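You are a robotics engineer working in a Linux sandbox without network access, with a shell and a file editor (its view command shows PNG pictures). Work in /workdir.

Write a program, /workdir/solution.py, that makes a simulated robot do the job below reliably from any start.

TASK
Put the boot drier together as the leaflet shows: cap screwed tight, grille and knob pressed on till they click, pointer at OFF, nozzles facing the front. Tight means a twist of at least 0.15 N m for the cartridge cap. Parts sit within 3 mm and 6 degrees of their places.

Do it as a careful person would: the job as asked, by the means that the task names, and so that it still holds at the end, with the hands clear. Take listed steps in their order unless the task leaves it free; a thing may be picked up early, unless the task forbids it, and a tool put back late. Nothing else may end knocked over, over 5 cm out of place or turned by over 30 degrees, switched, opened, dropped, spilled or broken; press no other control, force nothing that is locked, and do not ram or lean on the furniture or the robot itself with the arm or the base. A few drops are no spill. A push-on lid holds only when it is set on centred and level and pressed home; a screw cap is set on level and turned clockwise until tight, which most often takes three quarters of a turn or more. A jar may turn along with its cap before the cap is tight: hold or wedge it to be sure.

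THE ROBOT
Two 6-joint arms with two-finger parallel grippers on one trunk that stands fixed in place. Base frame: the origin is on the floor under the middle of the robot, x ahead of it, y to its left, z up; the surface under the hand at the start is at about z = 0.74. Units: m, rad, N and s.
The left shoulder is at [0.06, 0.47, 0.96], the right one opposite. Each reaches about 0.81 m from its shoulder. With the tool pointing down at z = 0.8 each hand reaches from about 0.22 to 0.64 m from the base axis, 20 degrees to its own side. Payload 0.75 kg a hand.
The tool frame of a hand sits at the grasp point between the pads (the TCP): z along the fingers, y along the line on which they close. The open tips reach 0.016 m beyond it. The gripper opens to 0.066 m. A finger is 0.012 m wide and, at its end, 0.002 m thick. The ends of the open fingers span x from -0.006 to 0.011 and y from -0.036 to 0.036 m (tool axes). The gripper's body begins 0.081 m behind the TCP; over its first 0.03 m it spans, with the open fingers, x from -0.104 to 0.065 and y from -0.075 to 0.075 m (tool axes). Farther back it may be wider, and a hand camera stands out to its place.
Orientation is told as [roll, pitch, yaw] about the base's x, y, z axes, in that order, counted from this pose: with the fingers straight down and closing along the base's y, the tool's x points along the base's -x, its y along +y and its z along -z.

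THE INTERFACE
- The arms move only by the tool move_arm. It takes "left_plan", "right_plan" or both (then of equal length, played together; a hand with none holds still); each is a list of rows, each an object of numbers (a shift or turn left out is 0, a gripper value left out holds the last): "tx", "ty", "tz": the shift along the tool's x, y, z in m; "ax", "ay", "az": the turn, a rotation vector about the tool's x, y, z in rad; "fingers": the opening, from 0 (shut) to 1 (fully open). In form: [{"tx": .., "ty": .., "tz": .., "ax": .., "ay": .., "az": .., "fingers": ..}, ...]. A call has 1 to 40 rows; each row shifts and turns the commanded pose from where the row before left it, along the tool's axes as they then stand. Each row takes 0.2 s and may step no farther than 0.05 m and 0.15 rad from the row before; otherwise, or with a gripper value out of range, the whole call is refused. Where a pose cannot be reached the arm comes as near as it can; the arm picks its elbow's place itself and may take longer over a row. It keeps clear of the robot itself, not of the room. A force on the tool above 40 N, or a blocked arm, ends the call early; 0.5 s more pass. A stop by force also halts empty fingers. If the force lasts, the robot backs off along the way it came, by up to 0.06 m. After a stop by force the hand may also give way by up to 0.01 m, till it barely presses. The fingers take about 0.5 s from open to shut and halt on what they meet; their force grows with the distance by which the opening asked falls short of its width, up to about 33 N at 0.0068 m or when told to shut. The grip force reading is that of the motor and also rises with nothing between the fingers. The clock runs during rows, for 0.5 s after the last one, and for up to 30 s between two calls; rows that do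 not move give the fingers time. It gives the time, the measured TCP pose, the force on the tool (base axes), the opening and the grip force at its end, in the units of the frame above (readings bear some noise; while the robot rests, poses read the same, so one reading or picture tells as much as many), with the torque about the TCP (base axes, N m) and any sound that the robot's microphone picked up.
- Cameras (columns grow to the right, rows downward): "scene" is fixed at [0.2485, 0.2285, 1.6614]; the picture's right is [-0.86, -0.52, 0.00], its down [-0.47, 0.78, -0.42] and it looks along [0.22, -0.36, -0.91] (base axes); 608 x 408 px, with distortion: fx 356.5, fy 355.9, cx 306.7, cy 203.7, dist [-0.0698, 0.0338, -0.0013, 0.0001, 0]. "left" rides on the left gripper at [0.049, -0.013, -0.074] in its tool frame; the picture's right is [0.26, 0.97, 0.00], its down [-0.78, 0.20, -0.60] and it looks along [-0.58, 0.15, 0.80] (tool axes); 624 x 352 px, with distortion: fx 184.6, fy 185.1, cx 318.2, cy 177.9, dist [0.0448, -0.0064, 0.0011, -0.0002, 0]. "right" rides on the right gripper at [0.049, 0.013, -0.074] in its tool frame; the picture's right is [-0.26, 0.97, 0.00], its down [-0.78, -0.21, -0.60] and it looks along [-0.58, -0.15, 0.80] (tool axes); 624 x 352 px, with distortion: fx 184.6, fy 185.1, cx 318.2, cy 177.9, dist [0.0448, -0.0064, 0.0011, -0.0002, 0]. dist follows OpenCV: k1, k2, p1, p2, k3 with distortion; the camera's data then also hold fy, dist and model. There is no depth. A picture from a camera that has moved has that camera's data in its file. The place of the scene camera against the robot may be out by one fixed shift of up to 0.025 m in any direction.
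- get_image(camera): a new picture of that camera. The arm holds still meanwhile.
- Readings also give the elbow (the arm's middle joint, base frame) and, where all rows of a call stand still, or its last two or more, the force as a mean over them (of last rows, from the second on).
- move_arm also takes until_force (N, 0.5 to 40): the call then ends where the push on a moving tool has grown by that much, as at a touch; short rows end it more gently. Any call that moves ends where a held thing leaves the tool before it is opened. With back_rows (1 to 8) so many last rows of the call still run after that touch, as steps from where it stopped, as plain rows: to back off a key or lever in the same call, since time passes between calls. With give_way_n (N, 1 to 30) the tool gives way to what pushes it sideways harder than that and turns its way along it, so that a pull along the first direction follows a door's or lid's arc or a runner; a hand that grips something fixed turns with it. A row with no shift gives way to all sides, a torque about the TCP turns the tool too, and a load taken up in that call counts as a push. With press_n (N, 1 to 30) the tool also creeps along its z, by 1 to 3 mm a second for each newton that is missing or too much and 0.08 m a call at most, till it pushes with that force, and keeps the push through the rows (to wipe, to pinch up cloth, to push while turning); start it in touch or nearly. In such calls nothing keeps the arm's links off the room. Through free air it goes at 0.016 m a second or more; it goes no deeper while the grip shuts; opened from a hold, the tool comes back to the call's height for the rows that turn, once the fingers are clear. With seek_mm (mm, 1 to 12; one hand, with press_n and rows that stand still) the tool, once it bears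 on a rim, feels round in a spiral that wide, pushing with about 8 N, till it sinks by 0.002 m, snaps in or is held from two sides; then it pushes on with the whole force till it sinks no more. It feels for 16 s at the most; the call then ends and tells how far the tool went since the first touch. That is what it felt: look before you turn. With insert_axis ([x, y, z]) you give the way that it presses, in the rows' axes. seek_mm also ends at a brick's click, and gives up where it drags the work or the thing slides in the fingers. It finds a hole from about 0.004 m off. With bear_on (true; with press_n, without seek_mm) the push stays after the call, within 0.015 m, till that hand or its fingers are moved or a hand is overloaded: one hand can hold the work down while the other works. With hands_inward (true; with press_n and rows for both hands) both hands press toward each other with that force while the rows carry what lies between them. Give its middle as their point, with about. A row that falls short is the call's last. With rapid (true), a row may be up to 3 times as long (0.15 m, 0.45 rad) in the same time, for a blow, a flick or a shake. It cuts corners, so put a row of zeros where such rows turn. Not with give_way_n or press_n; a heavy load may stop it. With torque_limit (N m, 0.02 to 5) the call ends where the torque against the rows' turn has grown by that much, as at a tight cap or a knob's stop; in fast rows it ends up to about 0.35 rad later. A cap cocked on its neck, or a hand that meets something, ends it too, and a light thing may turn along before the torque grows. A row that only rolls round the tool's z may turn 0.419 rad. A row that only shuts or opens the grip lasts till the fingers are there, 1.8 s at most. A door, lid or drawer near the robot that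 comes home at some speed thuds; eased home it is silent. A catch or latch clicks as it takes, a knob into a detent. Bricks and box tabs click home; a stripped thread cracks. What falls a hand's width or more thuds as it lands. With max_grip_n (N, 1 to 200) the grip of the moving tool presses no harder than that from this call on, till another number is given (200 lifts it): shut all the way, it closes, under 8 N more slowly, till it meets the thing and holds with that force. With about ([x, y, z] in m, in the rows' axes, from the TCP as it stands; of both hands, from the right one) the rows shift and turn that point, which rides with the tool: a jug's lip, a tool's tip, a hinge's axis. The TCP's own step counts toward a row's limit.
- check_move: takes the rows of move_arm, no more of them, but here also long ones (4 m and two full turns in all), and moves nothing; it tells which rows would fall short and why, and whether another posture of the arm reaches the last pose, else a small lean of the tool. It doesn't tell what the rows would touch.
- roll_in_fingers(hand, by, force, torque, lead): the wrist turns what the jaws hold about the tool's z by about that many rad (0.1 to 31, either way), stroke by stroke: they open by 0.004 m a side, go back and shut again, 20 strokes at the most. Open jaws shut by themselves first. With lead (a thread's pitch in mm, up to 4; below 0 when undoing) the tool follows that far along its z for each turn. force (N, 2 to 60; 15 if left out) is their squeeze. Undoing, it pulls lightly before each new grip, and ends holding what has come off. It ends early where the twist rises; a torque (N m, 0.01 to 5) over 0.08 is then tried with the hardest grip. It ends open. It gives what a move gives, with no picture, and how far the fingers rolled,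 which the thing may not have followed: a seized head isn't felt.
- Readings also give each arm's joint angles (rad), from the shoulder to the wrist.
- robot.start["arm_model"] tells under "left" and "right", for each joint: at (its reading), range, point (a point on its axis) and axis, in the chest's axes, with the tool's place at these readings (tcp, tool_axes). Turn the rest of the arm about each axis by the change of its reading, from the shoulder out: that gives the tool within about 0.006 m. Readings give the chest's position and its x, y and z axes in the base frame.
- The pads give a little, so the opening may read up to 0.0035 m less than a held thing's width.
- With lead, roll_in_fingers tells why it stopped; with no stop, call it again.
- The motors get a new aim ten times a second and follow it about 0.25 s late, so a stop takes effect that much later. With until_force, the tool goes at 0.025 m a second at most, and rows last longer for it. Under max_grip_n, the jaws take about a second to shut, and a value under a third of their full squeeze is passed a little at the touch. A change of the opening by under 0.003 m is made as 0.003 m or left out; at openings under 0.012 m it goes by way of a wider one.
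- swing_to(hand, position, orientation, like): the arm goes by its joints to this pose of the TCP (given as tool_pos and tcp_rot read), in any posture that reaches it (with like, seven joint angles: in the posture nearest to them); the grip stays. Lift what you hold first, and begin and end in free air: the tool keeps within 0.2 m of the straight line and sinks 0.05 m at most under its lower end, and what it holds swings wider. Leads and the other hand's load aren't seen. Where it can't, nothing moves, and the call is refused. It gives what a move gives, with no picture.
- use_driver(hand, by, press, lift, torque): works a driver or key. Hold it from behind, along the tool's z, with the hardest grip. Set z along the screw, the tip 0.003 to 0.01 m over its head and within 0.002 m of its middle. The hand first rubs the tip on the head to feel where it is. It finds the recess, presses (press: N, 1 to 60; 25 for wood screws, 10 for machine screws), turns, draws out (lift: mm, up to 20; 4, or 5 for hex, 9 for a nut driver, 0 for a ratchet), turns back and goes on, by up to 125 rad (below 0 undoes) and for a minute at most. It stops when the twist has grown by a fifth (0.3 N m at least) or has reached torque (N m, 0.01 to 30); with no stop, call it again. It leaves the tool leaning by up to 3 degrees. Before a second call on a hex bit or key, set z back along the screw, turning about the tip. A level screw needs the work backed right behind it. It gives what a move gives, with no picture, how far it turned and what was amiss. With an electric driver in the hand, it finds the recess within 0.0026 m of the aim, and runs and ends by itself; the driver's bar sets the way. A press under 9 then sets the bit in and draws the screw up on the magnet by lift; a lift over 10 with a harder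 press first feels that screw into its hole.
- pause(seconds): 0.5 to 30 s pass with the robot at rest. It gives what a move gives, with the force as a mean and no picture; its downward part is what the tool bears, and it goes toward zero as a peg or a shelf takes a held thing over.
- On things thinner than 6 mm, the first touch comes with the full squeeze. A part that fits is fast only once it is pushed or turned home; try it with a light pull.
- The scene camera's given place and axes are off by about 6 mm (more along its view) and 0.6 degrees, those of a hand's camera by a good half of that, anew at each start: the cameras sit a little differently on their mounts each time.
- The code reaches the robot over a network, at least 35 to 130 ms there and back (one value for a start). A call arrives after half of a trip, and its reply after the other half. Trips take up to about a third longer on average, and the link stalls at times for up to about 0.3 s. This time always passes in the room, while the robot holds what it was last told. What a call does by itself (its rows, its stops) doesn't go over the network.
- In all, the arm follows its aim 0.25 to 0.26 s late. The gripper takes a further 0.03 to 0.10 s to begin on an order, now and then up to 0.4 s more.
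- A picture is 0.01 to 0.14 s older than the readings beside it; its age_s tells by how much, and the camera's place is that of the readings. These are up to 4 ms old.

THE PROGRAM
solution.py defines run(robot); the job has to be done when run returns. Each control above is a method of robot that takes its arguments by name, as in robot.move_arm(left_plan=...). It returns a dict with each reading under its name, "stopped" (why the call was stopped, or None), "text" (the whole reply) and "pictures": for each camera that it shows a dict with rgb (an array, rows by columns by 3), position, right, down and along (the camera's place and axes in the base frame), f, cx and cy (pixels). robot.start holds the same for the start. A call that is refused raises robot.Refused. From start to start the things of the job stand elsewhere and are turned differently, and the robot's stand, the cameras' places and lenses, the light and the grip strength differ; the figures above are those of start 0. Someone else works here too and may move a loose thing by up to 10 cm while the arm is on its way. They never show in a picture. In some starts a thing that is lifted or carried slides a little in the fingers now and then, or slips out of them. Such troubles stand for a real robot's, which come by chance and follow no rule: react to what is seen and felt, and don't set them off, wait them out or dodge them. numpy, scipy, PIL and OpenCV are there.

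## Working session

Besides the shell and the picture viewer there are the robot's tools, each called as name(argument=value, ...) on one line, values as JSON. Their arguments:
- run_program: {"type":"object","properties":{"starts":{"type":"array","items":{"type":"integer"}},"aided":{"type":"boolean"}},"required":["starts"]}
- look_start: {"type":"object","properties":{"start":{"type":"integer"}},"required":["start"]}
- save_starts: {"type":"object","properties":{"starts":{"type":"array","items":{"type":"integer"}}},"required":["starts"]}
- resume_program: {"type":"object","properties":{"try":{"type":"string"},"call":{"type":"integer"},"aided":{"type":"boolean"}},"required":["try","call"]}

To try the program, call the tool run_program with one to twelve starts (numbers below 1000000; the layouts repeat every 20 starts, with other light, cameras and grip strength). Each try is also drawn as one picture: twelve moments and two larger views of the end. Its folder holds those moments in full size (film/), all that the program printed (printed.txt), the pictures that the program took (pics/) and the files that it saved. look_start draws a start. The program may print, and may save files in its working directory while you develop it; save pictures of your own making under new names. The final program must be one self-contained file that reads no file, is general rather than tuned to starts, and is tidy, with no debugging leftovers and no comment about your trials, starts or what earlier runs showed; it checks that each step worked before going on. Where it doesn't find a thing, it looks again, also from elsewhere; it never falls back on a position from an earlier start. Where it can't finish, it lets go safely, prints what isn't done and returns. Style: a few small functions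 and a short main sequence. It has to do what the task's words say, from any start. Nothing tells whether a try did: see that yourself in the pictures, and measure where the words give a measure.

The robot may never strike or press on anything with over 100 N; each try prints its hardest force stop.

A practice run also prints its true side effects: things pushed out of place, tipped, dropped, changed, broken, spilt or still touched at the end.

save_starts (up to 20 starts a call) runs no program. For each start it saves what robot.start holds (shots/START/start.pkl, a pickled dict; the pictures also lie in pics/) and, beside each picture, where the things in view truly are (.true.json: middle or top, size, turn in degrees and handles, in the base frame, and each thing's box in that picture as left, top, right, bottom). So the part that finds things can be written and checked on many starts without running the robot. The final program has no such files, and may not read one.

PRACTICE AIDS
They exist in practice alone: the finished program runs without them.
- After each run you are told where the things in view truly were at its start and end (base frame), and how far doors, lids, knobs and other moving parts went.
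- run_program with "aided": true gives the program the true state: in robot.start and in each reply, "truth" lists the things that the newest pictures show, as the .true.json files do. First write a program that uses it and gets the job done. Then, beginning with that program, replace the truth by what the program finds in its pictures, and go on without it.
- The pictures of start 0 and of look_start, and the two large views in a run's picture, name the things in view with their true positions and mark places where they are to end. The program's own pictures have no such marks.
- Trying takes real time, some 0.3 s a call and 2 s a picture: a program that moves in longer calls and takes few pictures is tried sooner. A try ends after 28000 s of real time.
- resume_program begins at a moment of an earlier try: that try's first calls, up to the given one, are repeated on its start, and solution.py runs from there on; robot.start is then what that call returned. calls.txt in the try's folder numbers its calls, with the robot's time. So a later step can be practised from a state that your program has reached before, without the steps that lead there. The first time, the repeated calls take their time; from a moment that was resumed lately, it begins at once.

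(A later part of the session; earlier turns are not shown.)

```bash
cd /workdir; cat src/i_job.py
```

```text
# ---------------------------------------------------------------- getting about and looking

def travel(arm, scene, q):
    """Takes the hand, and what it holds, to the posture q by a clear way."""
    load = apply(arm.held, arm.part.corners) if arm.part else NO_POINTS
    path = route(arm, arm.q, q, scene.blocks(arm.part), arm.opening, load)
    insist(arm, arm.follow(path) if path else "there is no clear way")


def insist(arm, stopped):
    """Makes sure that a move went through and that the hand still holds its part."""
    if arm.part and arm.opening < max(arm.grip.width - 5 * MM, 1.5 * MM):
        part, arm.part = arm.part, None
        part.pose = arm.tool() @ arm.held
        part.lose()
        raise Trouble("the " + part.name + " is not in the fingers")
    if stopped:
        raise Trouble("the " + arm.hand + " hand stopped: " + stopped)


def resting(arm):
    return np.array([-0.25 * arm.side, -0.55, 1.75, 0, 1.85, -0.25 * arm.side])


def make_way(arms, scene, busy=None):
    for arm in arms:
        if arm is not busy and np.abs(arm.q - resting(arm)).max() > 0.15:
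            travel(arm, scene, resting(arm))


def look_at(arms, scene, point, yaw):
    """A view of a point of the bench from about that direction; None if no hand gets there."""
    blocks = scene.blocks()
    for height, turn, lean, arm in itertools.product((0.17, 0.22, 0.28), (0, 30, -30, 55, -55), (0, 15, -15, 30),
                                                     sorted(arms, key=lambda arm: arm.side * point[0])):
        q = arm.joints(facing(*point[:2], yaw + turn, lean, height))
        if strain(q) < 1 and min(room(arm, q, blocks, WIDE)) > 25 * MM and route(arm, arm.q, q, blocks, arm.opening):
            try:
                make_way(arms, scene, arm)
                travel(arm, scene, q)
                arm.jaws(WIDE)
                return arm.look()
            except Trouble as trouble:
                print("Looking from elsewhere:", trouble)
                return None


def search(arms, scene, views):
    """Looks for the parts whose place is not known: where they were last, then all over the bench."""
    last = [part.lost_at * [1, 1, 0] for part in scene.parts if part.lost_at is not None]
    everywhere = lattice(span(0.22, 0.22), (-0.11, 0.11), [0])
    for point in last + sorted(everywhere, key=lambda point: sum(norm(point - at) for at in last)):
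        if all(part.pose is not None for part in scene.parts):
            return
        new = [view for view in (look_at(arms, scene, point, yaw) for yaw in (0, 80, -80)) if view]
        views = views[-12:] + new
        [SEARCH(view, arms, scene) for view in new]  #D
        if new:
            find_missing(views, scene)


def survey(arms, scene):
    """Calibrates both arms and finds the leaflet and the parts."""
    views = []
    for arm in arms:
        arm.follow([resting(arm)])
    for arm in arms:
        views += tour(arm)
        arm.follow([resting(arm)])
    front = np.mean([apply(arm.mount @ inv(arm.shoulder), [0.165, 0, BENCH]) for arm in arms], 0)
    scene.stand = flat(*front[:2], np.arctan2(*(arms[1].mount - arms[0].mount)[1::-1, 3]))
    scene.leaflet = find_leaflet(views, scene)
    find_missing(views, scene)
    search(arms, scene, views)
    scene.mark_area()


def sight_part(view, scene, part, reach):
    """Corrects the part's pose by a close view; it is lost if the view doesn't show it there."""
    screens, middle = scene.screens(part), pose(apply(part.pose, UP * part.size[2] / 2) * [1, 1, 0] + UP * part.pose[2, 3])
    turns = span(0 if part.turns == ROUND and upright(part.pose) else 8 * DEG, 4 * DEG)
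    guesses = likely_poses([view], part.shape, [middle @ flat(0, 0, turn) @ inv(middle) @ part.pose for turn in turns],
                           lattice(span(reach, MM), span(reach, MM), [0]), screens, blur=1.2)
    tilt = 0.005 if upright(part.pose) and not on_drier(part.pose) else 0.03
    fit = best_fit(view, part.shape, guesses, [0.01, 0.01, MM, tilt, tilt, 0.2 if len(turns) > 1 else 1e-3], screens,
                   pivot=inv(part.pose) @ middle)
    LOG('   sight %.2f %d' % (fit.score, fit.count), fm(inv(part.pose) @ fit.pose), pic=(view, part, fit.pose, 'sight'))  #D
    if fit.count > 25:
        if fit.score < 0.45:
            part.lose()
            raise Trouble("the " + part.name + " is no longer where it was")
        part.pose = fit.pose


def sight_load(view, arm):
    """Corrects where the part sits in the fingers."""
    shape, T, pinch = arm.part.shape, arm.tool() @ arm.held, arm.grip.pinch
    spin = 0.15 if shape is KNOB else 0.02
    fit = Fit(view, shape, T, [1.5 * MM, 2 * MM, MM, 0.015, 0.015, spin], pivot=pinch, reaches=(6, 4, 3, 2, 2))
    tipped = [T @ pinch @ pose(R=rot(1, angle)) @ inv(pinch) for angle in span(20 * DEG, 5 * DEG)]
    slides = lattice(span(12 * MM, 1.5 * MM), [0], span(12 * MM, 1.5 * MM)) @ (T @ pinch)[:3, :3].T
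    slid = best_fit(view, shape, likely_poses([view], shape, tipped, slides), [4 * MM, MM, 4 * MM, 0.02, 0.1, spin],
                    pivot=pinch)
    LOG('   held %.2f %d' % (fit.score, fit.count), fm(inv(T @ pinch) @ fit.pose @ pinch), 'slid %.2f %d' % (slid.score, slid.count), fm(inv(T @ pinch) @ slid.pose @ pinch), '!SLID' * (slid.score > fit.score + 0.06), pic=(view, arm.part, fit.pose, 'held'))  #D
    arm.held = inv(arm.tool()) @ (slid if slid.score > fit.score + 0.06 else fit).pose


def sight_drier(view, scene, part, T):
    """The drier's pose by a close view, most exact at the place of the part, which is now at T."""
    about, shape = pose(part.place[:3, 3] + UP * part.depth), scene.assembly()
    screens = np.concatenate([apply(T, part.shape.triangles), scene.screens(part, fitted=False)])
    guesses = likely_poses([view], shape, [scene.drier], lattice(*[span(4 * MM, MM)] * 3), screens, blur=1.0)
    fit = best_fit(view, shape, [scene.drier] + guesses, [2 * MM] * 3 + [0.008] * 3, screens, pivot=about)
    LOG('   drier %.2f %d' % (fit.score, fit.count), fm(inv(scene.drier @ about) @ fit.pose @ about))  #D
    if fit.score < 0.5 and fit.count > 60:
        guesses = [scene.drier @ flat(0, 0, yaw) for yaw in span(12 * DEG, 2 * DEG)]
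        likely = likely_poses([view], shape, guesses, lattice(span(0.1, 3 * MM), span(0.1, 3 * MM), [0]), screens)
        moved = best_fit(view, shape, likely, [0.01, 0.01, 2 * MM, 0.008, 0.008, 0.1], screens, pivot=about)
        LOG('   !drier moved? %.2f %d' % (moved.score, moved.count), fm(inv(scene.drier) @ moved.pose))  #D
        if moved.score > fit.score + 0.15:
            fit = moved
            scene.move_drier(flat(*fit.pose[:2, 3], yaw_of(fit.pose)))
    return fit.pose


def offset_from_place(view, scene, part, place):
    """Finds a part near a place on the drier; gives its shifts and turns from that place."""
    home = sight_drier(view, scene, part, part.pose) @ place
    screens, shifts = scene.screens(part), lattice(*[span(6 * MM, 1.5 * MM)] * 2, span(part.depth + 2 * MM, 2 * MM))
    spin = 0.1 if part.turns < ROUND else 1e-3
    fit = Fit(view, part.shape, home, [MM] * 3 + [0.015, 0.015, spin], screens)
    other = best_fit(view, part.shape, likely_poses([view], part.shape, [home], shifts, screens) + [home],
                     [4 * MM] * 3 + [0.1, 0.1, spin], screens, reaches=(6, 4, 3, 2, 2))
    LOG('   after %.2f %d' % (fit.score, fit.count), fm(inv(home) @ fit.pose), 'other %.2f %d' % (other.score, other.count), fm(inv(home) @ other.pose), pic=(view, part, fit.pose, 'after'))  #D
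    fit = other if other.score > fit.score + 0.1 else fit
    part.pose = fit.pose
    return untwist(inv(home) @ fit.pose) if fit.score > 0.45 and fit.count > 30 else np.full(6, np.inf)


def in_place(arm, scene, part, high=0.0, turn=5 * DEG):
    """Whether the part is in its place, or that high above it; in doubt it looks again from farther off."""
    for again in (False, True):
        if again:
            arm.line(backed(arm.tool(), 25 * MM))
        off = offset_from_place(arm.look(), scene, part, raised(part.place, high))
        if norm(off[:2]) < 3 * MM and off[2] < 2.5 * MM and norm(off[3:5]) < 4.5 * DEG and abs(off[5]) < turn:
            return True
    return False


# ---------------------------------------------------------------- handling a part

def take(arm, scene, part, grip):
    """Closes in on the part in short steps, looking before each, then grips and lifts it."""
    arm.jaws(grip.open)
    travel(arm, scene, arm.joints(backed(part.pose @ grip.pose)))
    for gap, reach in ((52, 12), (34, 4), (16, 4), (0, 4)):
        sight_part(arm.look(), scene, part, reach * MM)
        T = backed(part.pose @ grip.pose, gap * MM)
        insist(arm, arm.line(T) if gap else arm.settle(T, backed(T, 10 * MM), (2.5 * MM, 2 * MM), TIP))
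        LOG('   at', gap, arm.miss(T) * 1000)  #D
    if norm(arm.miss(T, TIP)) > 6 * MM:
        raise Trouble("the hand doesn't get to the " + part.name)
    arm.jaws(0)
    LOG('   shut %.1f of %.1f' % (arm.opening / MM, grip.width / MM))  #D
    if not arm.holds(grip):
        arm.jaws(grip.open)
        part.lose()
        raise Trouble("the fingers missed the " + part.name)
    pinch = apply(inv(part.pose @ grip.pinch), apply(arm.tool(), TIP))
    centred = pose((part.pose @ grip.pinch)[:3, 1] * pinch[1]) @ part.pose
    arm.part, arm.grip, arm.held = part, grip, inv(arm.tool()) @ centred
    insist(arm, arm.line(raised(arm.tool(), 20 * MM + part.depth * on_drier(part.pose))))


def draw_back(arm):
    """Opens the fingers a little and draws them back."""
    arm.jaws(arm.grip.width + 12 * MM)
    arm.line(backed(arm.tool()))


def let_go(arm):
    arm.part.pose, arm.part = arm.tool() @ arm.held, None
    draw_back(arm)


def height(arm, seat):
    """How far the part's foot is above where it would be with the tool at seat."""
    return arm.miss(seat, arm.held[:3, 3])[2]


def lower(arm, seat):
    """Lowers the part till it bears on something."""
    if height(arm, seat) > 7 * MM:
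        arm.line(raised(seat, 4 * MM), 4 * MM, touching=True)
    arm.push(4, 4)
    LOG('   lower %.1f' % (height(arm, seat) / MM), arm.reply[arm.hand + '_wrist_force'])  #D
    insist(arm, None)


def set_down(arm, scene, goal):
    """Stands the part on the bench."""
    part = arm.part
    travel(arm, scene, arm.joints(raised(goal, 25 * MM) @ inv(arm.held)))
    sight_load(arm.look(), arm)
    T = goal @ inv(arm.held)
    insist(arm, arm.settle(raised(T, 7 * MM), raised(T, 17 * MM), (4 * MM, 3 * MM)))
    lower(arm, T)
    let_go(arm)
    part.pose = flat(*part.pose[:2, 3], yaw_of(part.pose @ inv(goal)), goal[2, 3]) @ pose(R=goal[:3, :3])
    sight_part(arm.look(), scene, part, 12 * MM)


def sight_seat(arm, scene):
    """The tool's pose with the held part home in its place, by a new look at both."""
    view, part = arm.look(), arm.part
    sight_load(view, arm)
    return sight_drier(view, scene, part, arm.tool() @ arm.held) @ part.place @ inv(arm.held)


def insert(arm, scene):
    """Brings the part over its place and feels it in; gives the tool's pose with the part home."""
    part = arm.part
    clear = part.depth + (23 if part.fastening == "screw" else 11) * MM
    travel(arm, scene, arm.joints(raised(scene.drier @ part.place, clear + 14 * MM) @ inv(arm.held)))
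    seat = sight_seat(arm, scene)
    for _ in range(4):
        insist(arm, arm.line(raised(seat, clear)))
        seat = sight_seat(arm, scene)
        rim = raised(seat, part.depth)
        insist(arm, arm.settle(raised(rim, 3 * MM), raised(rim, 12 * MM), (0.8 * MM, 4 * MM), arm.held[:3, 3]))
        arm.line(raised(rim, -6 * MM), 3 * MM, touching=True, until_force=22)
        LOG('   dip', arm.miss(rim, arm.held[:3, 3]) * 1000, arm.reply[arm.hand + '_wrist_force'])  #D
        if height(arm, rim) > -2.5 * MM:
            arm.push(8, seek_mm=4)
            LOG('   seek', arm.miss(rim, arm.held[:3, 3]) * 1000)  #D
        insist(arm, None)
        if height(arm, rim) < -2.5 * MM:
            if not part.fastening:
                lower(arm, seat)
            if part.fastening or height(arm, seat) < part.depth / 2:
                return seat
    raise Trouble("the " + part.name + " doesn't go in")


# ---------------------------------------------------------------- fastening

TWIST = 0.25  # N m; the cap is tight from 0.15 on


def press(arm, forces):
    """Presses down harder each time till something clicks."""
    for force in forces:
        if not arm.clicked:
            arm.push(force, 6)
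            LOG('   press', force, arm.tool()[:3, 3] * 1000, arm.reply[arm.hand + '_wrist_force'], arm.clicked)  #D
    arm.push(2)


def straighten(arm, scene):
    """Turns the held part, loose in its place, till it points the right way."""
    for _ in range(3):
        home, now = sight_seat(arm, scene) @ arm.held, arm.tool() @ arm.held
        askew = yaw_of(inv(home) @ now)
        LOG('   askew %.1f' % (askew / DEG), fm(inv(home) @ now))  #D
        if abs(askew) < 1.5 * DEG or arm.clicked:
            return
        arm.nudge(now @ flat(0, 0, -askew) @ inv(arm.held))


def press_on_top(arms, scene, part):
    """Presses the loose part with shut fingertips on its middle; gives the arm that did it."""
    arm, grip = Planner(arms, scene, part).pressing()
    LOG('   on top', arm.hand, grip.desc)  #D
    make_way(arms, scene, arm)
    travel(arm, scene, arm.joints(backed(part.pose @ grip.pose, 50 * MM)))
    if not in_place(arm, scene, part, high=2 * MM, turn=(2 if part.turns == 1 else 4) * DEG):
        raise Trouble("the " + part.name + " doesn't sit right for pressing")
    T, arm.clicked = part.pose @ grip.pose, False
    arm.jaws(0)
    insist(arm, arm.settle(T, raised(T, 10 * MM), (1.2 * MM, 3 * MM), TIP))
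    LOG('   from', arm.tool()[:3, 3] * 1000)  #D
    press(arm, (14, 22, 30))
    if not arm.clicked:
        arm.line(raised(arm.tool(), -16 * MM), 3 * MM, touching=True)
        LOG('   shove', arm.tool()[:3, 3] * 1000, arm.reply[arm.hand + '_wrist_force'], arm.clicked)  #D
    arm.line(backed(T))
    arm.jaws(WIDE)
    return arm


def click_home(arms, arm, scene):
    """Presses the part on till it clicks: in the grip as hard as that holds, then from above."""
    part = arm.part
    for forces in ([6], [12]) if part.shape is KNOB else ([14, 22, 30],):
        if not arm.clicked:
            straighten(arm, scene)
            press(arm, forces)
    let_go(arm)
    if not arm.clicked:
        part.pose = scene.drier @ part.place
        arm = press_on_top(arms, scene, part)
    if not arm.clicked:
        in_place(arm, scene, part)
        raise Trouble("the " + part.name + " doesn't click")
    return arm


def stroke(arm, scene, part, angle):
    """Takes a new hold on the cap, looking for it if the last hold failed, and turns it clockwise."""
    for _ in range(3):
        if not arm.holds(arm.grip):
            draw_back(arm)
            part.pose = sight_drier(arm.look(), scene, part, part.pose) @ part.place
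        start = part.pose @ flat(0, 0, angle / 2) @ arm.grip.pose
        arm.jaws(arm.grip.width + 14 * MM)
        arm.follow([arm.joints(raised(start, 10 * MM))])
        arm.settle(start, raised(start, 10 * MM), (1.5 * MM, 3.5 * MM))
        arm.jaws(0)
        if arm.holds(arm.grip):
            return arm.roll(angle, TWIST if angle > 0 else 4 * TWIST)
    raise Trouble("the fingers don't get hold of the " + part.name)


def screw_tight(arm, scene, seat):
    """Turns the cap till it stands up to the twist in two holds; a cap that doesn't get down is undone."""
    part, arm.part = arm.part, None
    part.pose, part.amiss = seat @ arm.held, True
    turned, stops = arm.roll(STROKE / 2, TWIST) if seat[2, 2] < -np.cos(2.5 * DEG) else (0, 0)
    for _ in range(9):
        if stops < 2:
            turn, stopped = stroke(arm, scene, part, 0.4 if stops else STROKE)
            turned, stops = turned + turn, (stops + 1) * stopped
    draw_back(arm)
    if not (in_place(arm, scene, part) and stops == 2):
        for _ in range(min(int(turned / STROKE) + 2, 5)):
            stroke(arm, scene, part, -STROKE)
        draw_back(arm)
        in_place(arm, scene, part)
        part.amiss = False
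        raise Trouble("the " + part.name + " doesn't screw down")
    part.amiss = False


def fit_part(arms, arm, scene):
    """Puts the held part in its place, fastens it, and checks it."""
    part, arm.clicked = arm.part, False
    seat = insert(arm, scene)
    if part.fastening == "screw":
        screw_tight(arm, scene, seat)
    elif part.fastening == "click":
        part.amiss = not in_place(click_home(arms, arm, scene), scene, part, turn=6 * DEG)
    else:
        let_go(arm)
        if not in_place(arm, scene, part):
            raise Trouble("the " + part.name + " is not in its place")
    part.pose, part.fitted = scene.drier @ part.place, True


# ---------------------------------------------------------------- the job

def put_aside(arm, scene):
    """Stands the held part on a free place of the bench."""
    insist(arm, arm.line(raised(arm.tool(), arm.part.depth + 20 * MM)))
    planner, here = Planner([arm], scene, arm.part), arm.tool() @ arm.held
    for spot in planner.free_poses():
        cost, goal = planner.leaving(arm, arm.grip, spot)
        if cost < 3 and planner.passable(arm, arm.grip, raised(here, -20 * MM), goal):
            return set_down(arm, scene, goal)


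def free_hand(arm, scene):
    """Puts down what the hand holds, and draws it back from what it is near."""
    if arm.part:
        with contextlib.suppress(Trouble):
            put_aside(arm, scene)
    if arm.part:
        arm.push(4)
        let_go(arm)
    if min(room(arm, arm.q, scene.blocks(), arm.opening)) < 20 * MM:
        arm.jaws(arm.opening + 6 * MM)
        arm.line(backed(arm.tool(), 50 * MM))


def carry_out(arms, scene, carry, twins):
    """Takes a part, and fits it or stands it on the bench."""
    arm, part, attempt = carry.arm, carry.part, carry.part.pose @ carry.grip.pose
    LOG(part.name, arm.hand, carry.grip.desc, 'cost %.1f' % carry.cost, 'to', np.r_[carry.goal[:3, 3] * 1000, yaw_of(carry.goal) / DEG])  #D
    part.failed.append((arm.hand, attempt))
    fallen = not upright(part.pose)
    make_way(arms, scene, arm)
    take(arm, scene, part, carry.grip)
    if on_drier(carry.goal):
        twin = min(twins, key=lambda twin: norm(apply(scene.drier, twin.place[:3, 3]) - carry.goal[:3, 3]))
        twin.place, part.place = part.place, inv(scene.drier) @ carry.goal
        fit_part(arms, arm, scene)
    else:
        set_down(arm, scene, carry.goal)
    part.failed.pop()
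    if fallen:
        part.lose()


def assemble(arms, scene, name):
    """Fits the parts of that name; after a mishap it frees the hands, looks for what is lost, and goes on."""
    for _ in range(12):
        parts = [part for part in scene.parts if part.name == name and not (part.fitted or part.amiss)]
        if not parts:
            return
        if any(part.pose is None for part in parts):
            search(arms, scene, [])
        if any(part.pose is None for part in parts):
            raise Trouble("the " + name + " is not to be found")
        SNAP(arms, scene)  #D
        carry = next_carry(arms, scene, parts)
        if not carry.arm:
            scene.mark_area()
            carry = next_carry(arms, scene, parts)
        if not carry.arm:
            raise Trouble("there is no way to get the " + name + " to its place")
        try:
            carry_out(arms, scene, carry, parts)
        except Trouble as trouble:
            print("Trying again:", trouble)
            SNAP(arms, scene)  #D
            for arm in arms:
                free_hand(arm, scene)
            search(arms, scene, [])
    raise Trouble("the " + name + " could not be fitted")


def withdraw(arm, scene):
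    """Leaves the hand empty and clear of everything."""
    for _ in range(3):
        with contextlib.suppress(Trouble):
            free_hand(arm, scene)
            return make_way([arm], scene)


def run(robot):
    robot = Spy(robot)  #D
    arms, scene = [Arm(robot, hand) for hand in ("left", "right")], Scene()
    try:
        survey(arms, scene)
        for name in dict.fromkeys(part.name for part in scene.parts):
            assemble(arms, scene, name)
    except Trouble as trouble:
        print("Stopped:", trouble)
    finally:  #D
        DUMP(arms, scene)  #D
    for arm in arms:
        withdraw(arm, scene)
    undone = [part.name for part in scene.parts if not part.fitted or part.amiss]
    print("Not done: " + ", ".join(undone) if undone else "The boot drier is put together.")
```

```bash
cd /workdir; cat src/a_geo.py src/c_view.py src/d_kin.py src/e_arm.py
```

```text
"""Puts the boot drier together as its leaflet shows.

All places are in the drier's own frame as it stands at the start: x to its right, y to its
back, z up from the bench. Each arm is calibrated against the drier with its hand camera, and
every part is located by fitting a shape to the edges in that camera's pictures.
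"""
import contextlib
import itertools

import cv2
import numpy as np
from scipy.optimize import least_squares
from scipy.spatial.transform import Rotation

MM = 0.001
DEG = np.pi / 180
UP = np.array([0.0, 0.0, 1.0])


class Trouble(Exception):
    """A step did not work out."""


# ---------------------------------------------------------------- poses

def rot(axis, angle):
    """Rotation matrix about axis 0, 1 or 2."""
    i, j = (axis + 1) % 3, (axis + 2) % 3
    R = np.eye(3)
    R[i, i] = R[j, j] = np.cos(angle)
    R[j, i] = np.sin(angle)
    R[i, j] = -R[j, i]
    return R


def pose(p=(0, 0, 0), R=np.eye(3)):
    T = np.eye(4)
    T[:3, :3], T[:3, 3] = R, p
    return T


def flat(x, y, yaw=0.0, z=0.0):
    return pose((x, y, z), rot(2, yaw))


def inv(T):
    return pose(-T[:3, :3].T @ T[:3, 3], T[:3, :3].T)


def apply(T, points):
    return np.asarray(points) @ T[:3, :3].T + T[:3, 3]


def twist(x):
    """Pose from a shift and a rotation vector."""
    return pose(x[:3], Rotation.from_rotvec(x[3:]).as_matrix())


def untwist(T):
    return np.r_[T[:3, 3], Rotation.from_matrix(T[:3, :3]).as_rotvec()]


def raised(T, height):
    return pose(UP * height) @ T


def yaw_of(T):
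    return np.arctan2(T[1, 0], T[0, 0])


def lattice(*axes):
    return np.stack(np.meshgrid(*axes, indexing="ij"), -1).reshape(-1, len(axes))


def span(reach, step):
    n = int(round(reach / step))
    return np.arange(-n, n + 1) * step


def norm(v):
    return np.linalg.norm(v, axis=-1)


# ---------------------------------------------------------------- seeing

NO_TRIANGLES = np.zeros((0, 3, 3))
GREY, GREEN, ORANGE = range(3)


def in_batches(function, rows, size):
    """The function of the rows, worked out a few rows at a time."""
    return np.concatenate([function(batch) for batch in np.array_split(rows, len(rows) // size + 1)])


def hidden(eye, points, triangles):
    """Which points lie behind any of the triangles, seen from the eye."""
    a, b, c = (triangles[:, k] - eye for k in range(3))
    volume = np.einsum("ij,ij->i", a, np.cross(b, c))
    sides = [(np.cross(p, q) * np.sign(volume)[:, None]).T for p, q in ((a, b), (b, c), (c, a))]

    def blocked(rays):
        u, v, w = (rays @ side for side in sides)
        total = u + v + w
        within = np.minimum(np.minimum(u, v), w) > 1e-5 * total
        return (within & (np.abs(volume) < total * (1 - 1.2 * MM / norm(rays))[:, None])).any(1)
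    return in_batches(blocked, points - eye, 50000 // (len(triangles) + 1) + 1)


def trust(contrast):
    return np.clip((contrast - 0.04) / 0.2, 0, 1)


class View:
    """A hand camera's picture, with the camera's pose and what the fingers hide."""

    def __init__(self, picture, camera, fingers=NO_TRIANGLES, wood=(0, 0)):
        self.picture, self.camera, self.fingers, self.wood = picture, camera, fingers, wood
        self.image = cv2.GaussianBlur(np.sqrt(np.asarray(picture["rgb"], np.float32) + 8), (0, 0), 0.6)
        self.size = np.array(self.image.shape[1::-1])
        self.focal = np.array([picture["f"], picture.get("fy", picture["f"])])
        self.centre = np.array([picture["cx"], picture["cy"]])
        self.distortion = np.array(picture.get("dist", np.zeros(5)), float)
        self.maps = {}

    def pixels(self, points):
        p = apply(inv(self.camera), points)
        xy = p[..., :2] / np.maximum(p[..., 2:], 1e-4)
        x, y = xy[..., 0], xy[..., 1]
        k1, k2, p1, p2, k3 = self.distortion
        r2 = np.minimum(x * x + y * y, 4.5)
        gain = 1 + r2 * (k1 + r2 * (k2 + r2 * k3))
        return np.stack([x * gain + 2 * p1 * x * y + p2 * (r2 + 2 * x * x),
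                         y * gain + 2 * p2 * x * y + p1 * (r2 + 2 * y * y)], -1) * self.focal + self.centre

    def sees(self, points, screens=NO_TRIANGLES):
        """Which points are in the picture and behind neither a finger nor a screen."""
        uv = self.pixels(points)
        seen = (uv > 3).all(-1) & (uv < self.size - 4).all(-1)
        screens = np.concatenate([screens, apply(self.camera, self.fingers)])
        seen[seen] = ~hidden(self.camera[:3, 3], points[seen], screens)
        return seen

    def lookup(self, image, points, layer=None):
        """The image's values where the points fall; its border stands for all outside."""
        uv = np.clip(np.rint(self.pixels(points)), 0, self.size - 1).astype(int)
        return image[uv[..., 1], uv[..., 0]] if layer is None else image[layer, uv[..., 1], uv[..., 0]]

    def shows(self, triangles):
        """Map that is 1 where the picture shows any of the triangles (given in the camera's frame)."""
        w, h = self.size // 4
        uv = (lattice(np.arange(h), np.arange(w))[:, None, ::-1] + 0.5) * 4
        lens = np.array([[self.focal[0], 0, self.centre[0]], [0, self.focal[1], self.centre[1]], [0, 0, 1]])
        rays = np.c_[cv2.undistortPoints(uv, lens, self.distortion)[:, 0], np.ones(w * h)]
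        covered = hidden(np.zeros(3), rays, triangles).reshape(h, w).astype(np.float32)
        return cv2.resize(covered, tuple(map(int, self.size)), interpolation=cv2.INTER_NEAREST)

    def clear(self):
        """Map that is 1 where the picture shows the room, and 0 on the fingers and its border."""
        if "clear" not in self.maps:
            self.maps["clear"] = np.pad(1 - self.shows(self.fingers)[1:-1, 1:-1], 1)
        return self.maps["clear"]

    def hue(self):
        """Maps of red against green and of green against blue, counted from the bench's wood."""
        return -np.diff(np.log(self.image), axis=2) * 2 - self.wood

    def colour_maps(self):
        """How much each pixel looks grey, green and orange, from -1 to 1."""
        if "colours" not in self.maps:
            a, b = self.hue().transpose(2, 0, 1)
            likeness = [np.minimum(-b - 0.11, 0.1 - a) / 0.06, np.minimum(-a - 0.3, b + 0.05) / 0.1, (a - 0.22) / 0.08]
            self.maps["colours"] = (np.clip(likeness, -1, 1) * self.clear()).astype(np.float32).transpose(1, 2, 0)
        return self.maps["colours"]

    def edge_maps(self, blur):
        """For eight directions, how much each pixel looks like an edge that runs that way."""
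        if blur not in self.maps:
            gx, gy = (cv2.Sobel(self.image, cv2.CV_32F, k, 1 - k) / 8 for k in (1, 0))
            xx, xy, yy = (gx * gx).mean(2), (gx * gy).mean(2), (gy * gy).mean(2)
            strength, angle = trust(np.sqrt(xx + yy)) * self.clear(), np.arctan2(2 * xy, xx - yy) / 2
            layers = [(strength * np.cos(angle - k * np.pi / 8) ** 8).astype(np.float32) for k in range(8)]
            self.maps[blur] = np.array([(cv2.GaussianBlur(m, (0, 0), blur) - cv2.GaussianBlur(m, (0, 0), 10)) * self.clear()
                                        for m in layers], np.float16)
        return self.maps[blur]

    def edge_points(self, shape, T, screens=NO_TRIANGLES, step=2.5, cull=True):
        """Points on the shape's edges that show, in its own frame, and their normals in the picture."""
        to_eye = apply(inv(T), self.camera[:3, 3]) - (shape.a + shape.b) / 2
        one, other = ((face * to_eye).sum(1) > 0 for face in (shape.face_a, shape.face_b))
        shows = np.where(shape.kind == VALLEY, one & other, (shape.kind == RIDGE) | (one != other))
        a, along = shape.a[shows], (shape.b - shape.a)[shows]
        count = np.minimum(norm(self.pixels(apply(T, a + along)) - self.pixels(apply(T, a))), 400) / step
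        ends = np.r_[0, np.cumsum(count)]
        marks = np.arange(0.5, ends[-1])
        k = np.searchsorted(ends, marks) - 1
        points, along = a[k] + along[k] * ((marks - ends[k]) / count[k])[:, None], along[k]
        placed, own = apply(T, points), apply(T, shape.triangles)
        keep = (self.sees(placed, np.concatenate([screens, own])) if cull
                else ~hidden(self.camera[:3, 3], placed, own))
        points, along = points[keep], along[keep]
        tangent = self.pixels(apply(T, points + 1e-3 * along)) - self.pixels(apply(T, points))
        return points, tangent[:, ::-1] * [-1, 1] / (norm(tangent)[:, None] + 1e-12)

    def edges_near(self, uv, normal, reach):
        """Distance along each normal to the likeliest edge within reach, and that edge's weight."""
        s = np.arange(-reach - 1, reach + 1.01, 0.5)
        profile = 0
        for aside in (-1.2, 0, 1.2):
            at = uv[:, None] + normal[:, None] * s[:, None] + aside * (normal[:, None, ::-1] * [1, -1])
            profile += cv2.remap(self.image, at.astype(np.float32), None, cv2.INTER_CUBIC,
                                 borderMode=cv2.BORDER_REPLICATE) / 3
        slope = np.sqrt(((profile[:, 2:] - profile[:, :-2]) ** 2).mean(2))
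        left, mid, right, s = slope[:, :-2], slope[:, 1:-1], slope[:, 2:], s[2:-2]
        merit = ((mid >= left) & (mid > right)) * np.sqrt(mid) * np.exp(-0.5 * (s / (0.7 * reach)) ** 2)
        best, found = (np.arange(len(uv)), merit.argmax(1)), merit.max(1) > 0
        nudge = 0.25 * (left - right)[best] / np.minimum((left - 2 * mid + right)[best], -1e-9)
        return (s[best[1]] + nudge) * found, trust(mid[best]) * found


class Fit:
    """A shape's pose fitted to a view, from a first guess.

    slack is how far the pose may plausibly lie from the expected one: three shifts and three
    turns along the axes of the frame pivot (given in the shape's frame).
    """

    def __init__(self, view, shape, guess, slack, screens=NO_TRIANGLES, reaches=(4, 3, 2, 2),
                 pivot=np.eye(4), expected=None):
        home = (guess if expected is None else expected) @ pivot
        frame, prior = guess @ pivot, 1 / np.square(slack)
        self.pose, self.score, self.count, self.weight = guess, 0.0, 0, np.zeros((6, 6))
        for reach in reaches:
            points, normal = view.edge_points(shape, frame @ inv(pivot), screens)
            if len(points) < 12:
                return
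            points = apply(inv(pivot), points)
            uv = view.pixels(apply(frame, points))
            distance, weight = view.edges_near(uv, normal, reach)
            moved = [view.pixels(apply(frame @ twist(x), points)) for x in np.eye(6) * 1e-5]
            slopes = ((moved - uv) * normal).sum(2).T / 1e-5
            off, step = untwist(inv(home) @ frame), np.zeros(6)
            for _ in range(5):
                w = weight / (1 + ((distance - slopes @ step) / (0.3 * reach)) ** 2) ** 2
                information = slopes.T @ (w[:, None] * slopes)
                step = np.linalg.solve(information + np.diag(prior), slopes.T @ (w * distance) - prior * off)
            frame = frame @ twist(step)
        self.pose, self.count, self.weight = frame @ inv(pivot), len(points), information
        self.score = float((weight * np.exp(-0.5 * ((distance - slopes @ step) / 0.6) ** 2)).mean())


def likely_poses(views, shape, guesses, shifts, screens=NO_TRIANGLES, keep=4, blur=1.5, cull=True):
    """The guesses, each shifted in every given way, that best match the pictures' edges."""
    ranked = []
    for T in guesses:
        merit = np.zeros(len(shifts))
        for view in views:
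            points, normal = view.edge_points(shape, T, screens, 4, cull)
            way = np.rint(np.arctan2(normal[:, 1], normal[:, 0]) * 8 / np.pi).astype(int) % 8
            maps, placed = view.edge_maps(blur), apply(T, points)
            merit += in_batches(lambda some: view.lookup(maps, placed + some[:, None], way).sum(1, float), shifts, 100)
        for _ in range(2):
            shift = shifts[merit.argmax()]
            ranked.append((merit.max(), pose(shift) @ T))
            merit[norm(shifts - shift) < 3.5 * MM] = -np.inf
    return [T for _, T in sorted(ranked, key=lambda r: -r[0])[:keep]]


def best_fit(view, shape, guesses, slack, screens=NO_TRIANGLES, **options):
    fits = [Fit(view, shape, T, slack, screens, **options) for T in guesses]
    return max(fits, key=lambda fit: fit.score * fit.count ** 0.5)


# ---------------------------------------------------------------- an arm's joints

LIMITS = np.array([[-3.05, -1.81, 0.04, -3.05, 0.0, -3.05], [3.05, 1.22, 3.1, 3.05, 2.19, 3.05]])
UPPER, CRANK, FORE, HAND = 0.30584, 0.1958, 0.3, 0.1998  # link lengths; the upper arm is cranked
FLANGE = rot(1, np.pi / 2)


def forward(q):
    """Pose of the tool in the shoulder's frame."""
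    fore = rot(2, q[0]) @ rot(1, q[1] + q[2] - np.pi / 2)
    R = fore @ rot(0, q[3]) @ rot(1, q[4]) @ rot(0, q[5]) @ FLANGE
    return pose(elbow_at(q) + FORE * fore[:, 0] + HAND * R[:, 2], R)


def elbow_at(q):
    return UPPER * (rot(2, q[0]) @ rot(1, q[1] + CRANK))[:, 2]


def inverse(T):
    """Joint angles for a tool pose in the shoulder's frame; the arm is straight if it is too far."""
    wrist = T[:3, 3] - HAND * T[:3, 2]
    bend = np.arccos(np.clip((wrist @ wrist - UPPER ** 2 - FORE ** 2) / (2 * UPPER * FORE), -1, 1))
    waist = np.arctan2(wrist[1], wrist[0])
    upper = np.arctan2(norm(wrist[:2]), wrist[2]) - np.arctan2(FORE * np.sin(bend), UPPER + FORE * np.cos(bend))
    R = (rot(2, waist) @ rot(1, upper + bend - np.pi / 2)).T @ T[:3, :3] @ FLANGE.T
    return np.array([waist, upper - CRANK, bend + CRANK, np.arctan2(R[1, 0], -R[2, 0]),
                     np.arccos(np.clip(R[0, 0], -1, 1)), np.arctan2(R[0, 1], R[0, 2])])


def rows_through(poses):
    """Rows for move_arm that lead from the first of the poses through the others."""
    return [dict(zip(("tx", "ty", "tz", "ax", "ay", "az"), untwist(inv(a) @ b).tolist()))
            for a, b in zip(poses, poses[1:])]


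def between(qa, qb, step, turn):
    """Joint angles on the way from qa to qb, the tool moving about step and turn at most each time."""
    poses = [forward(q) for q in np.linspace(qa, qb, 5)]
    moves = np.array([untwist(inv(a) @ b) for a, b in zip(poses, poses[1:])])
    count = 4 * max(norm(moves[:, :3]).max() / step, norm(moves[:, 3:]).max() / turn)
    return list(np.linspace(qa, qb, int(count) + 2)[1:])

# ---------------------------------------------------------------- an arm

BENCH = 0.74
WIDE = 66 * MM  # the jaws' full opening
DOWN = np.diag([-1.0, 1.0, -1.0])
PLAY = np.array([5, 31, 13, 5, 6.5, 6]) * 1e-3  # how far each joint's aim can move before friction yields


def upheld(q):
    """The aim that holds the arm at q against its own weight."""
    return q - [0, 0.024 * np.sin(q[1] + CRANK) + 0.008, 0.005, 0, 0, 0]


def camera_pose(picture):
    axes = np.array([picture["right"], picture["down"], picture["along"]]).T
    return pose(picture["position"], Rotation.from_matrix(axes).as_matrix())


class Arm:
    """One arm: its calibration, its hand camera, and moves that make up for the joints' friction."""

    def __init__(self, robot, hand):
        start = robot.start
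        self.robot, self.hand, self.side = robot, hand, 1 if hand == "left" else -1
        self.shoulder = pose(np.add(start["arm_model"][hand]["point"][1], start["chest position"]))
        self.part, self.grip, self.held, self.clicked, self.wood = None, None, None, False, np.zeros(2)
        self.note(start)
        self.aim, self.way = self.q, np.zeros(6)
        self.mount, self.offsets, self.tweak = raised(self.shoulder, -BENCH), np.zeros(6), np.eye(4)
        self.eye = inv(self.shoulder @ forward(self.q)) @ camera_pose(start["pictures"][hand])
        self.locate_eye(start["pictures"][hand])

    def note(self, reply):
        R = Rotation.from_euler("xyz", reply[self.hand + "_tcp_rot"]).as_matrix() @ DOWN
        self.q = inverse(inv(self.shoulder) @ pose(reply[self.hand + "_tool_pos"], R))
        self.opening, self.reply = reply[self.hand + "_opening"], reply
        self.clicked |= any(sound in str(reply.get("heard")) for sound in ("snap", "click"))

    def tool(self, q=None):
        return self.mount @ forward((self.q if q is None else q) + self.offsets) @ self.tweak

    def joints(self, T):
        return inverse(inv(self.mount) @ T @ inv(self.tweak)) - self.offsets

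    def picture(self):
        return self.robot.get_image(camera=self.hand)["pictures"][self.hand]

    def view(self, picture, q=None):
        return View(picture, self.tool(q) @ self.eye, apply(inv(self.eye), finger_hulls(self.opening)), self.wood)

    def look(self):
        return self.view(self.picture())

    def locate_eye(self, picture):
        """Finds where the camera really sits on the hand, from the fingers in its picture."""
        view, marks, told = View(picture, np.eye(4)), finger_marks(self.opening), inv(self.eye)
        shifts = lattice(span(12 * MM, MM), span(12 * MM, MM), span(27 * MM, 1.5 * MM))
        fit = best_fit(view, marks, likely_poses([view], marks, [told], shifts, blur=1.0),
                       [4 * MM, 4 * MM, 8 * MM] + [0.3 * DEG] * 3, expected=told, pivot=self.eye)
        if fit.score > 0.6:
            self.eye = inv(fit.pose)

    def calibrate(self, sightings):
        """Fits the arm's errors to sightings of the drier: (joint angles, camera pose, weight)."""
        spread = np.array([0.04] * 6 + [1, 1, 0.006, 0.008, 0.008, 1] + [0.0015] * 3 + [0.004] * 3)
        level = flat(*self.mount[:2, 3], yaw_of(self.mount), self.shoulder[2, 3] - BENCH)
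        noise = np.diag([0.4 * MM] * 3 + [0.0015] * 3) ** 2
        roots = [np.linalg.cholesky(np.linalg.inv(np.linalg.inv(w + np.eye(6)) + noise)).T for _, _, w in sightings]

        def misfit(x):
            self.offsets, self.mount, self.tweak = x[:6], level @ twist(x[6:12]), twist(x[12:])
            return np.concatenate([x / spread] + [root @ untwist(self.tool(q) @ self.eye @ inv(camera))
                                                  for (q, camera, _), root in zip(sightings, roots)])
        misfit(least_squares(misfit, np.zeros(18), loss="soft_l1", f_scale=2, x_scale=spread.clip(0, 0.05)).x)

    def send(self, rows, **options):
        """Plays the rows; tells why they were stopped, if they were."""
        for k in range(0, len(rows), 40):
            try:
                self.note(self.robot.move_arm(**{self.hand + "_plan": rows[k:k + 40]}, **options))
            except self.robot.Refused as refusal:
                raise Trouble("a move was refused: " + str(refusal))
            if self.reply["stopped"] or "out of reach" in self.reply["text"]:
                return self.reply["stopped"] or "out of reach"

    def follow(self, path, step=35 * MM, touching=False, **options):
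        """Goes through the joint angles of the path, each joint's aim leading by its play.

        Unless it may be touching something, it reckons the aims anew from where the joints come to rest.
        """
        aims, q, lead = [self.aim], self.q, self.aim - upheld(self.q)
        for goal in path:
            moves = np.abs(goal - q) > 0.8e-3
            self.way = np.where(moves, np.sign(goal - q), self.way)
            lead = np.where(moves, self.way * PLAY / 2, lead)
            if np.abs(upheld(q) + lead - aims[-1]).max() > 3e-3:
                aims += between(aims[-1], upheld(q) + lead, 35 * MM, 0.12)
            before, q = q, np.where(moves, goal, q)
            aims += between(aims[-1], upheld(q) + lead, step, min(0.12, 6 * step))
        stopped = self.send(rows_through([forward(aim) for aim in aims + aims[-1:]]), **options)
        LOG('      arrive', (self.tool()[:3, 3] - self.tool(q)[:3, 3]) * 1000) if step > 0.02 else 0  #D
        if stopped or np.abs(q - self.q).max() > 0.08:
            self.lost_aim()
            return stopped
        share = np.where(np.abs(self.q - before) < 0.8e-3, 0.35, 0.5)  # less for a joint that stuck
        self.aim = np.where(moves & (not touching), upheld(self.q) + self.way * PLAY * share, aims[-1])

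    def lost_aim(self):
        """Reckons the aim anew after the robot has changed it by itself."""
        self.aim = self.q if "now the measured one" in self.reply["text"] else upheld(self.q) + self.way * PLAY / 2

    def line(self, T, step=8 * MM, **options):
        """Moves the tool straight to T."""
        here = self.tool()
        x = untwist(inv(here) @ T)
        parts = int(norm(x[:3]) / max(step, 8 * MM)) + 1
        return self.follow([self.joints(here @ twist(x * (k + 1) / parts)) for k in range(parts)], step, **options)

    def nudge(self, T):
        """A small move to T, with the joints' aims leading as they did before."""
        path = between(self.q, self.joints(T), 8 * MM, 0.05)
        path, self.aim = [self.q] + path + path[-1:], self.aim + path[-1] - self.q
        self.send(rows_through([forward(q) for q in path]))

    def miss(self, T, point=np.zeros(3)):
        """How far a point that rides with the tool is from where it would be with the tool at T."""
        return apply(self.tool(), point) - apply(T, point)

    def settle(self, T, back, within, point=np.zeros(3)):
        """Comes to T; while it misses by more than within (sideways, up), it comes again from back."""
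        stopped = self.line(T, 5 * MM)
        for _ in range(4):
            miss = self.miss(T, point)
            LOG('    settle', miss * 1000)  #D
            if stopped or norm(miss[:2]) < within[0] and abs(miss[2]) < within[1]:
                break
            stopped = self.follow([self.joints(back), self.joints(T)], 6 * MM)
        return stopped

    def push(self, force, rows=3, **options):
        """Lets the robot press straight down with that force."""
        self.send([{"tz": 0.0}] * rows, press_n=force, insert_axis=(-self.tool()[2, :3]).tolist(), **options)
        self.lost_aim()

    def roll(self, angle, torque):
        """Turns the wrist till the twist grows by torque; gives how far it went, and whether the twist stopped it."""
        before, count = self.q[5], int(abs(angle) / 0.085) + 1
        stopped = self.send([{"az": angle / count}] * count + [{"tz": 0.0}], torque_limit=torque)
        self.aim, self.way[5] = self.aim + np.eye(6)[5] * angle, np.sign(angle)
        if stopped:
            self.lost_aim()
        LOG('   stroke %.2f' % (self.q[5] - before), self.tool()[:3, 3] * 1000, self.reply[self.hand + '_torque'], self.reply[self.hand + '_wrist_force'], '%.1f' % (self.opening / MM))  #D
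        return self.q[5] - before, "torque" in str(stopped)

    def jaws(self, opening):
        self.send([{"fingers": float(np.clip(opening / WIDE, 0, 1))}, {"tz": 0.0}])

    def holds(self, grip):
        return -4.5 * MM < self.opening - grip.width < 3 * MM
```

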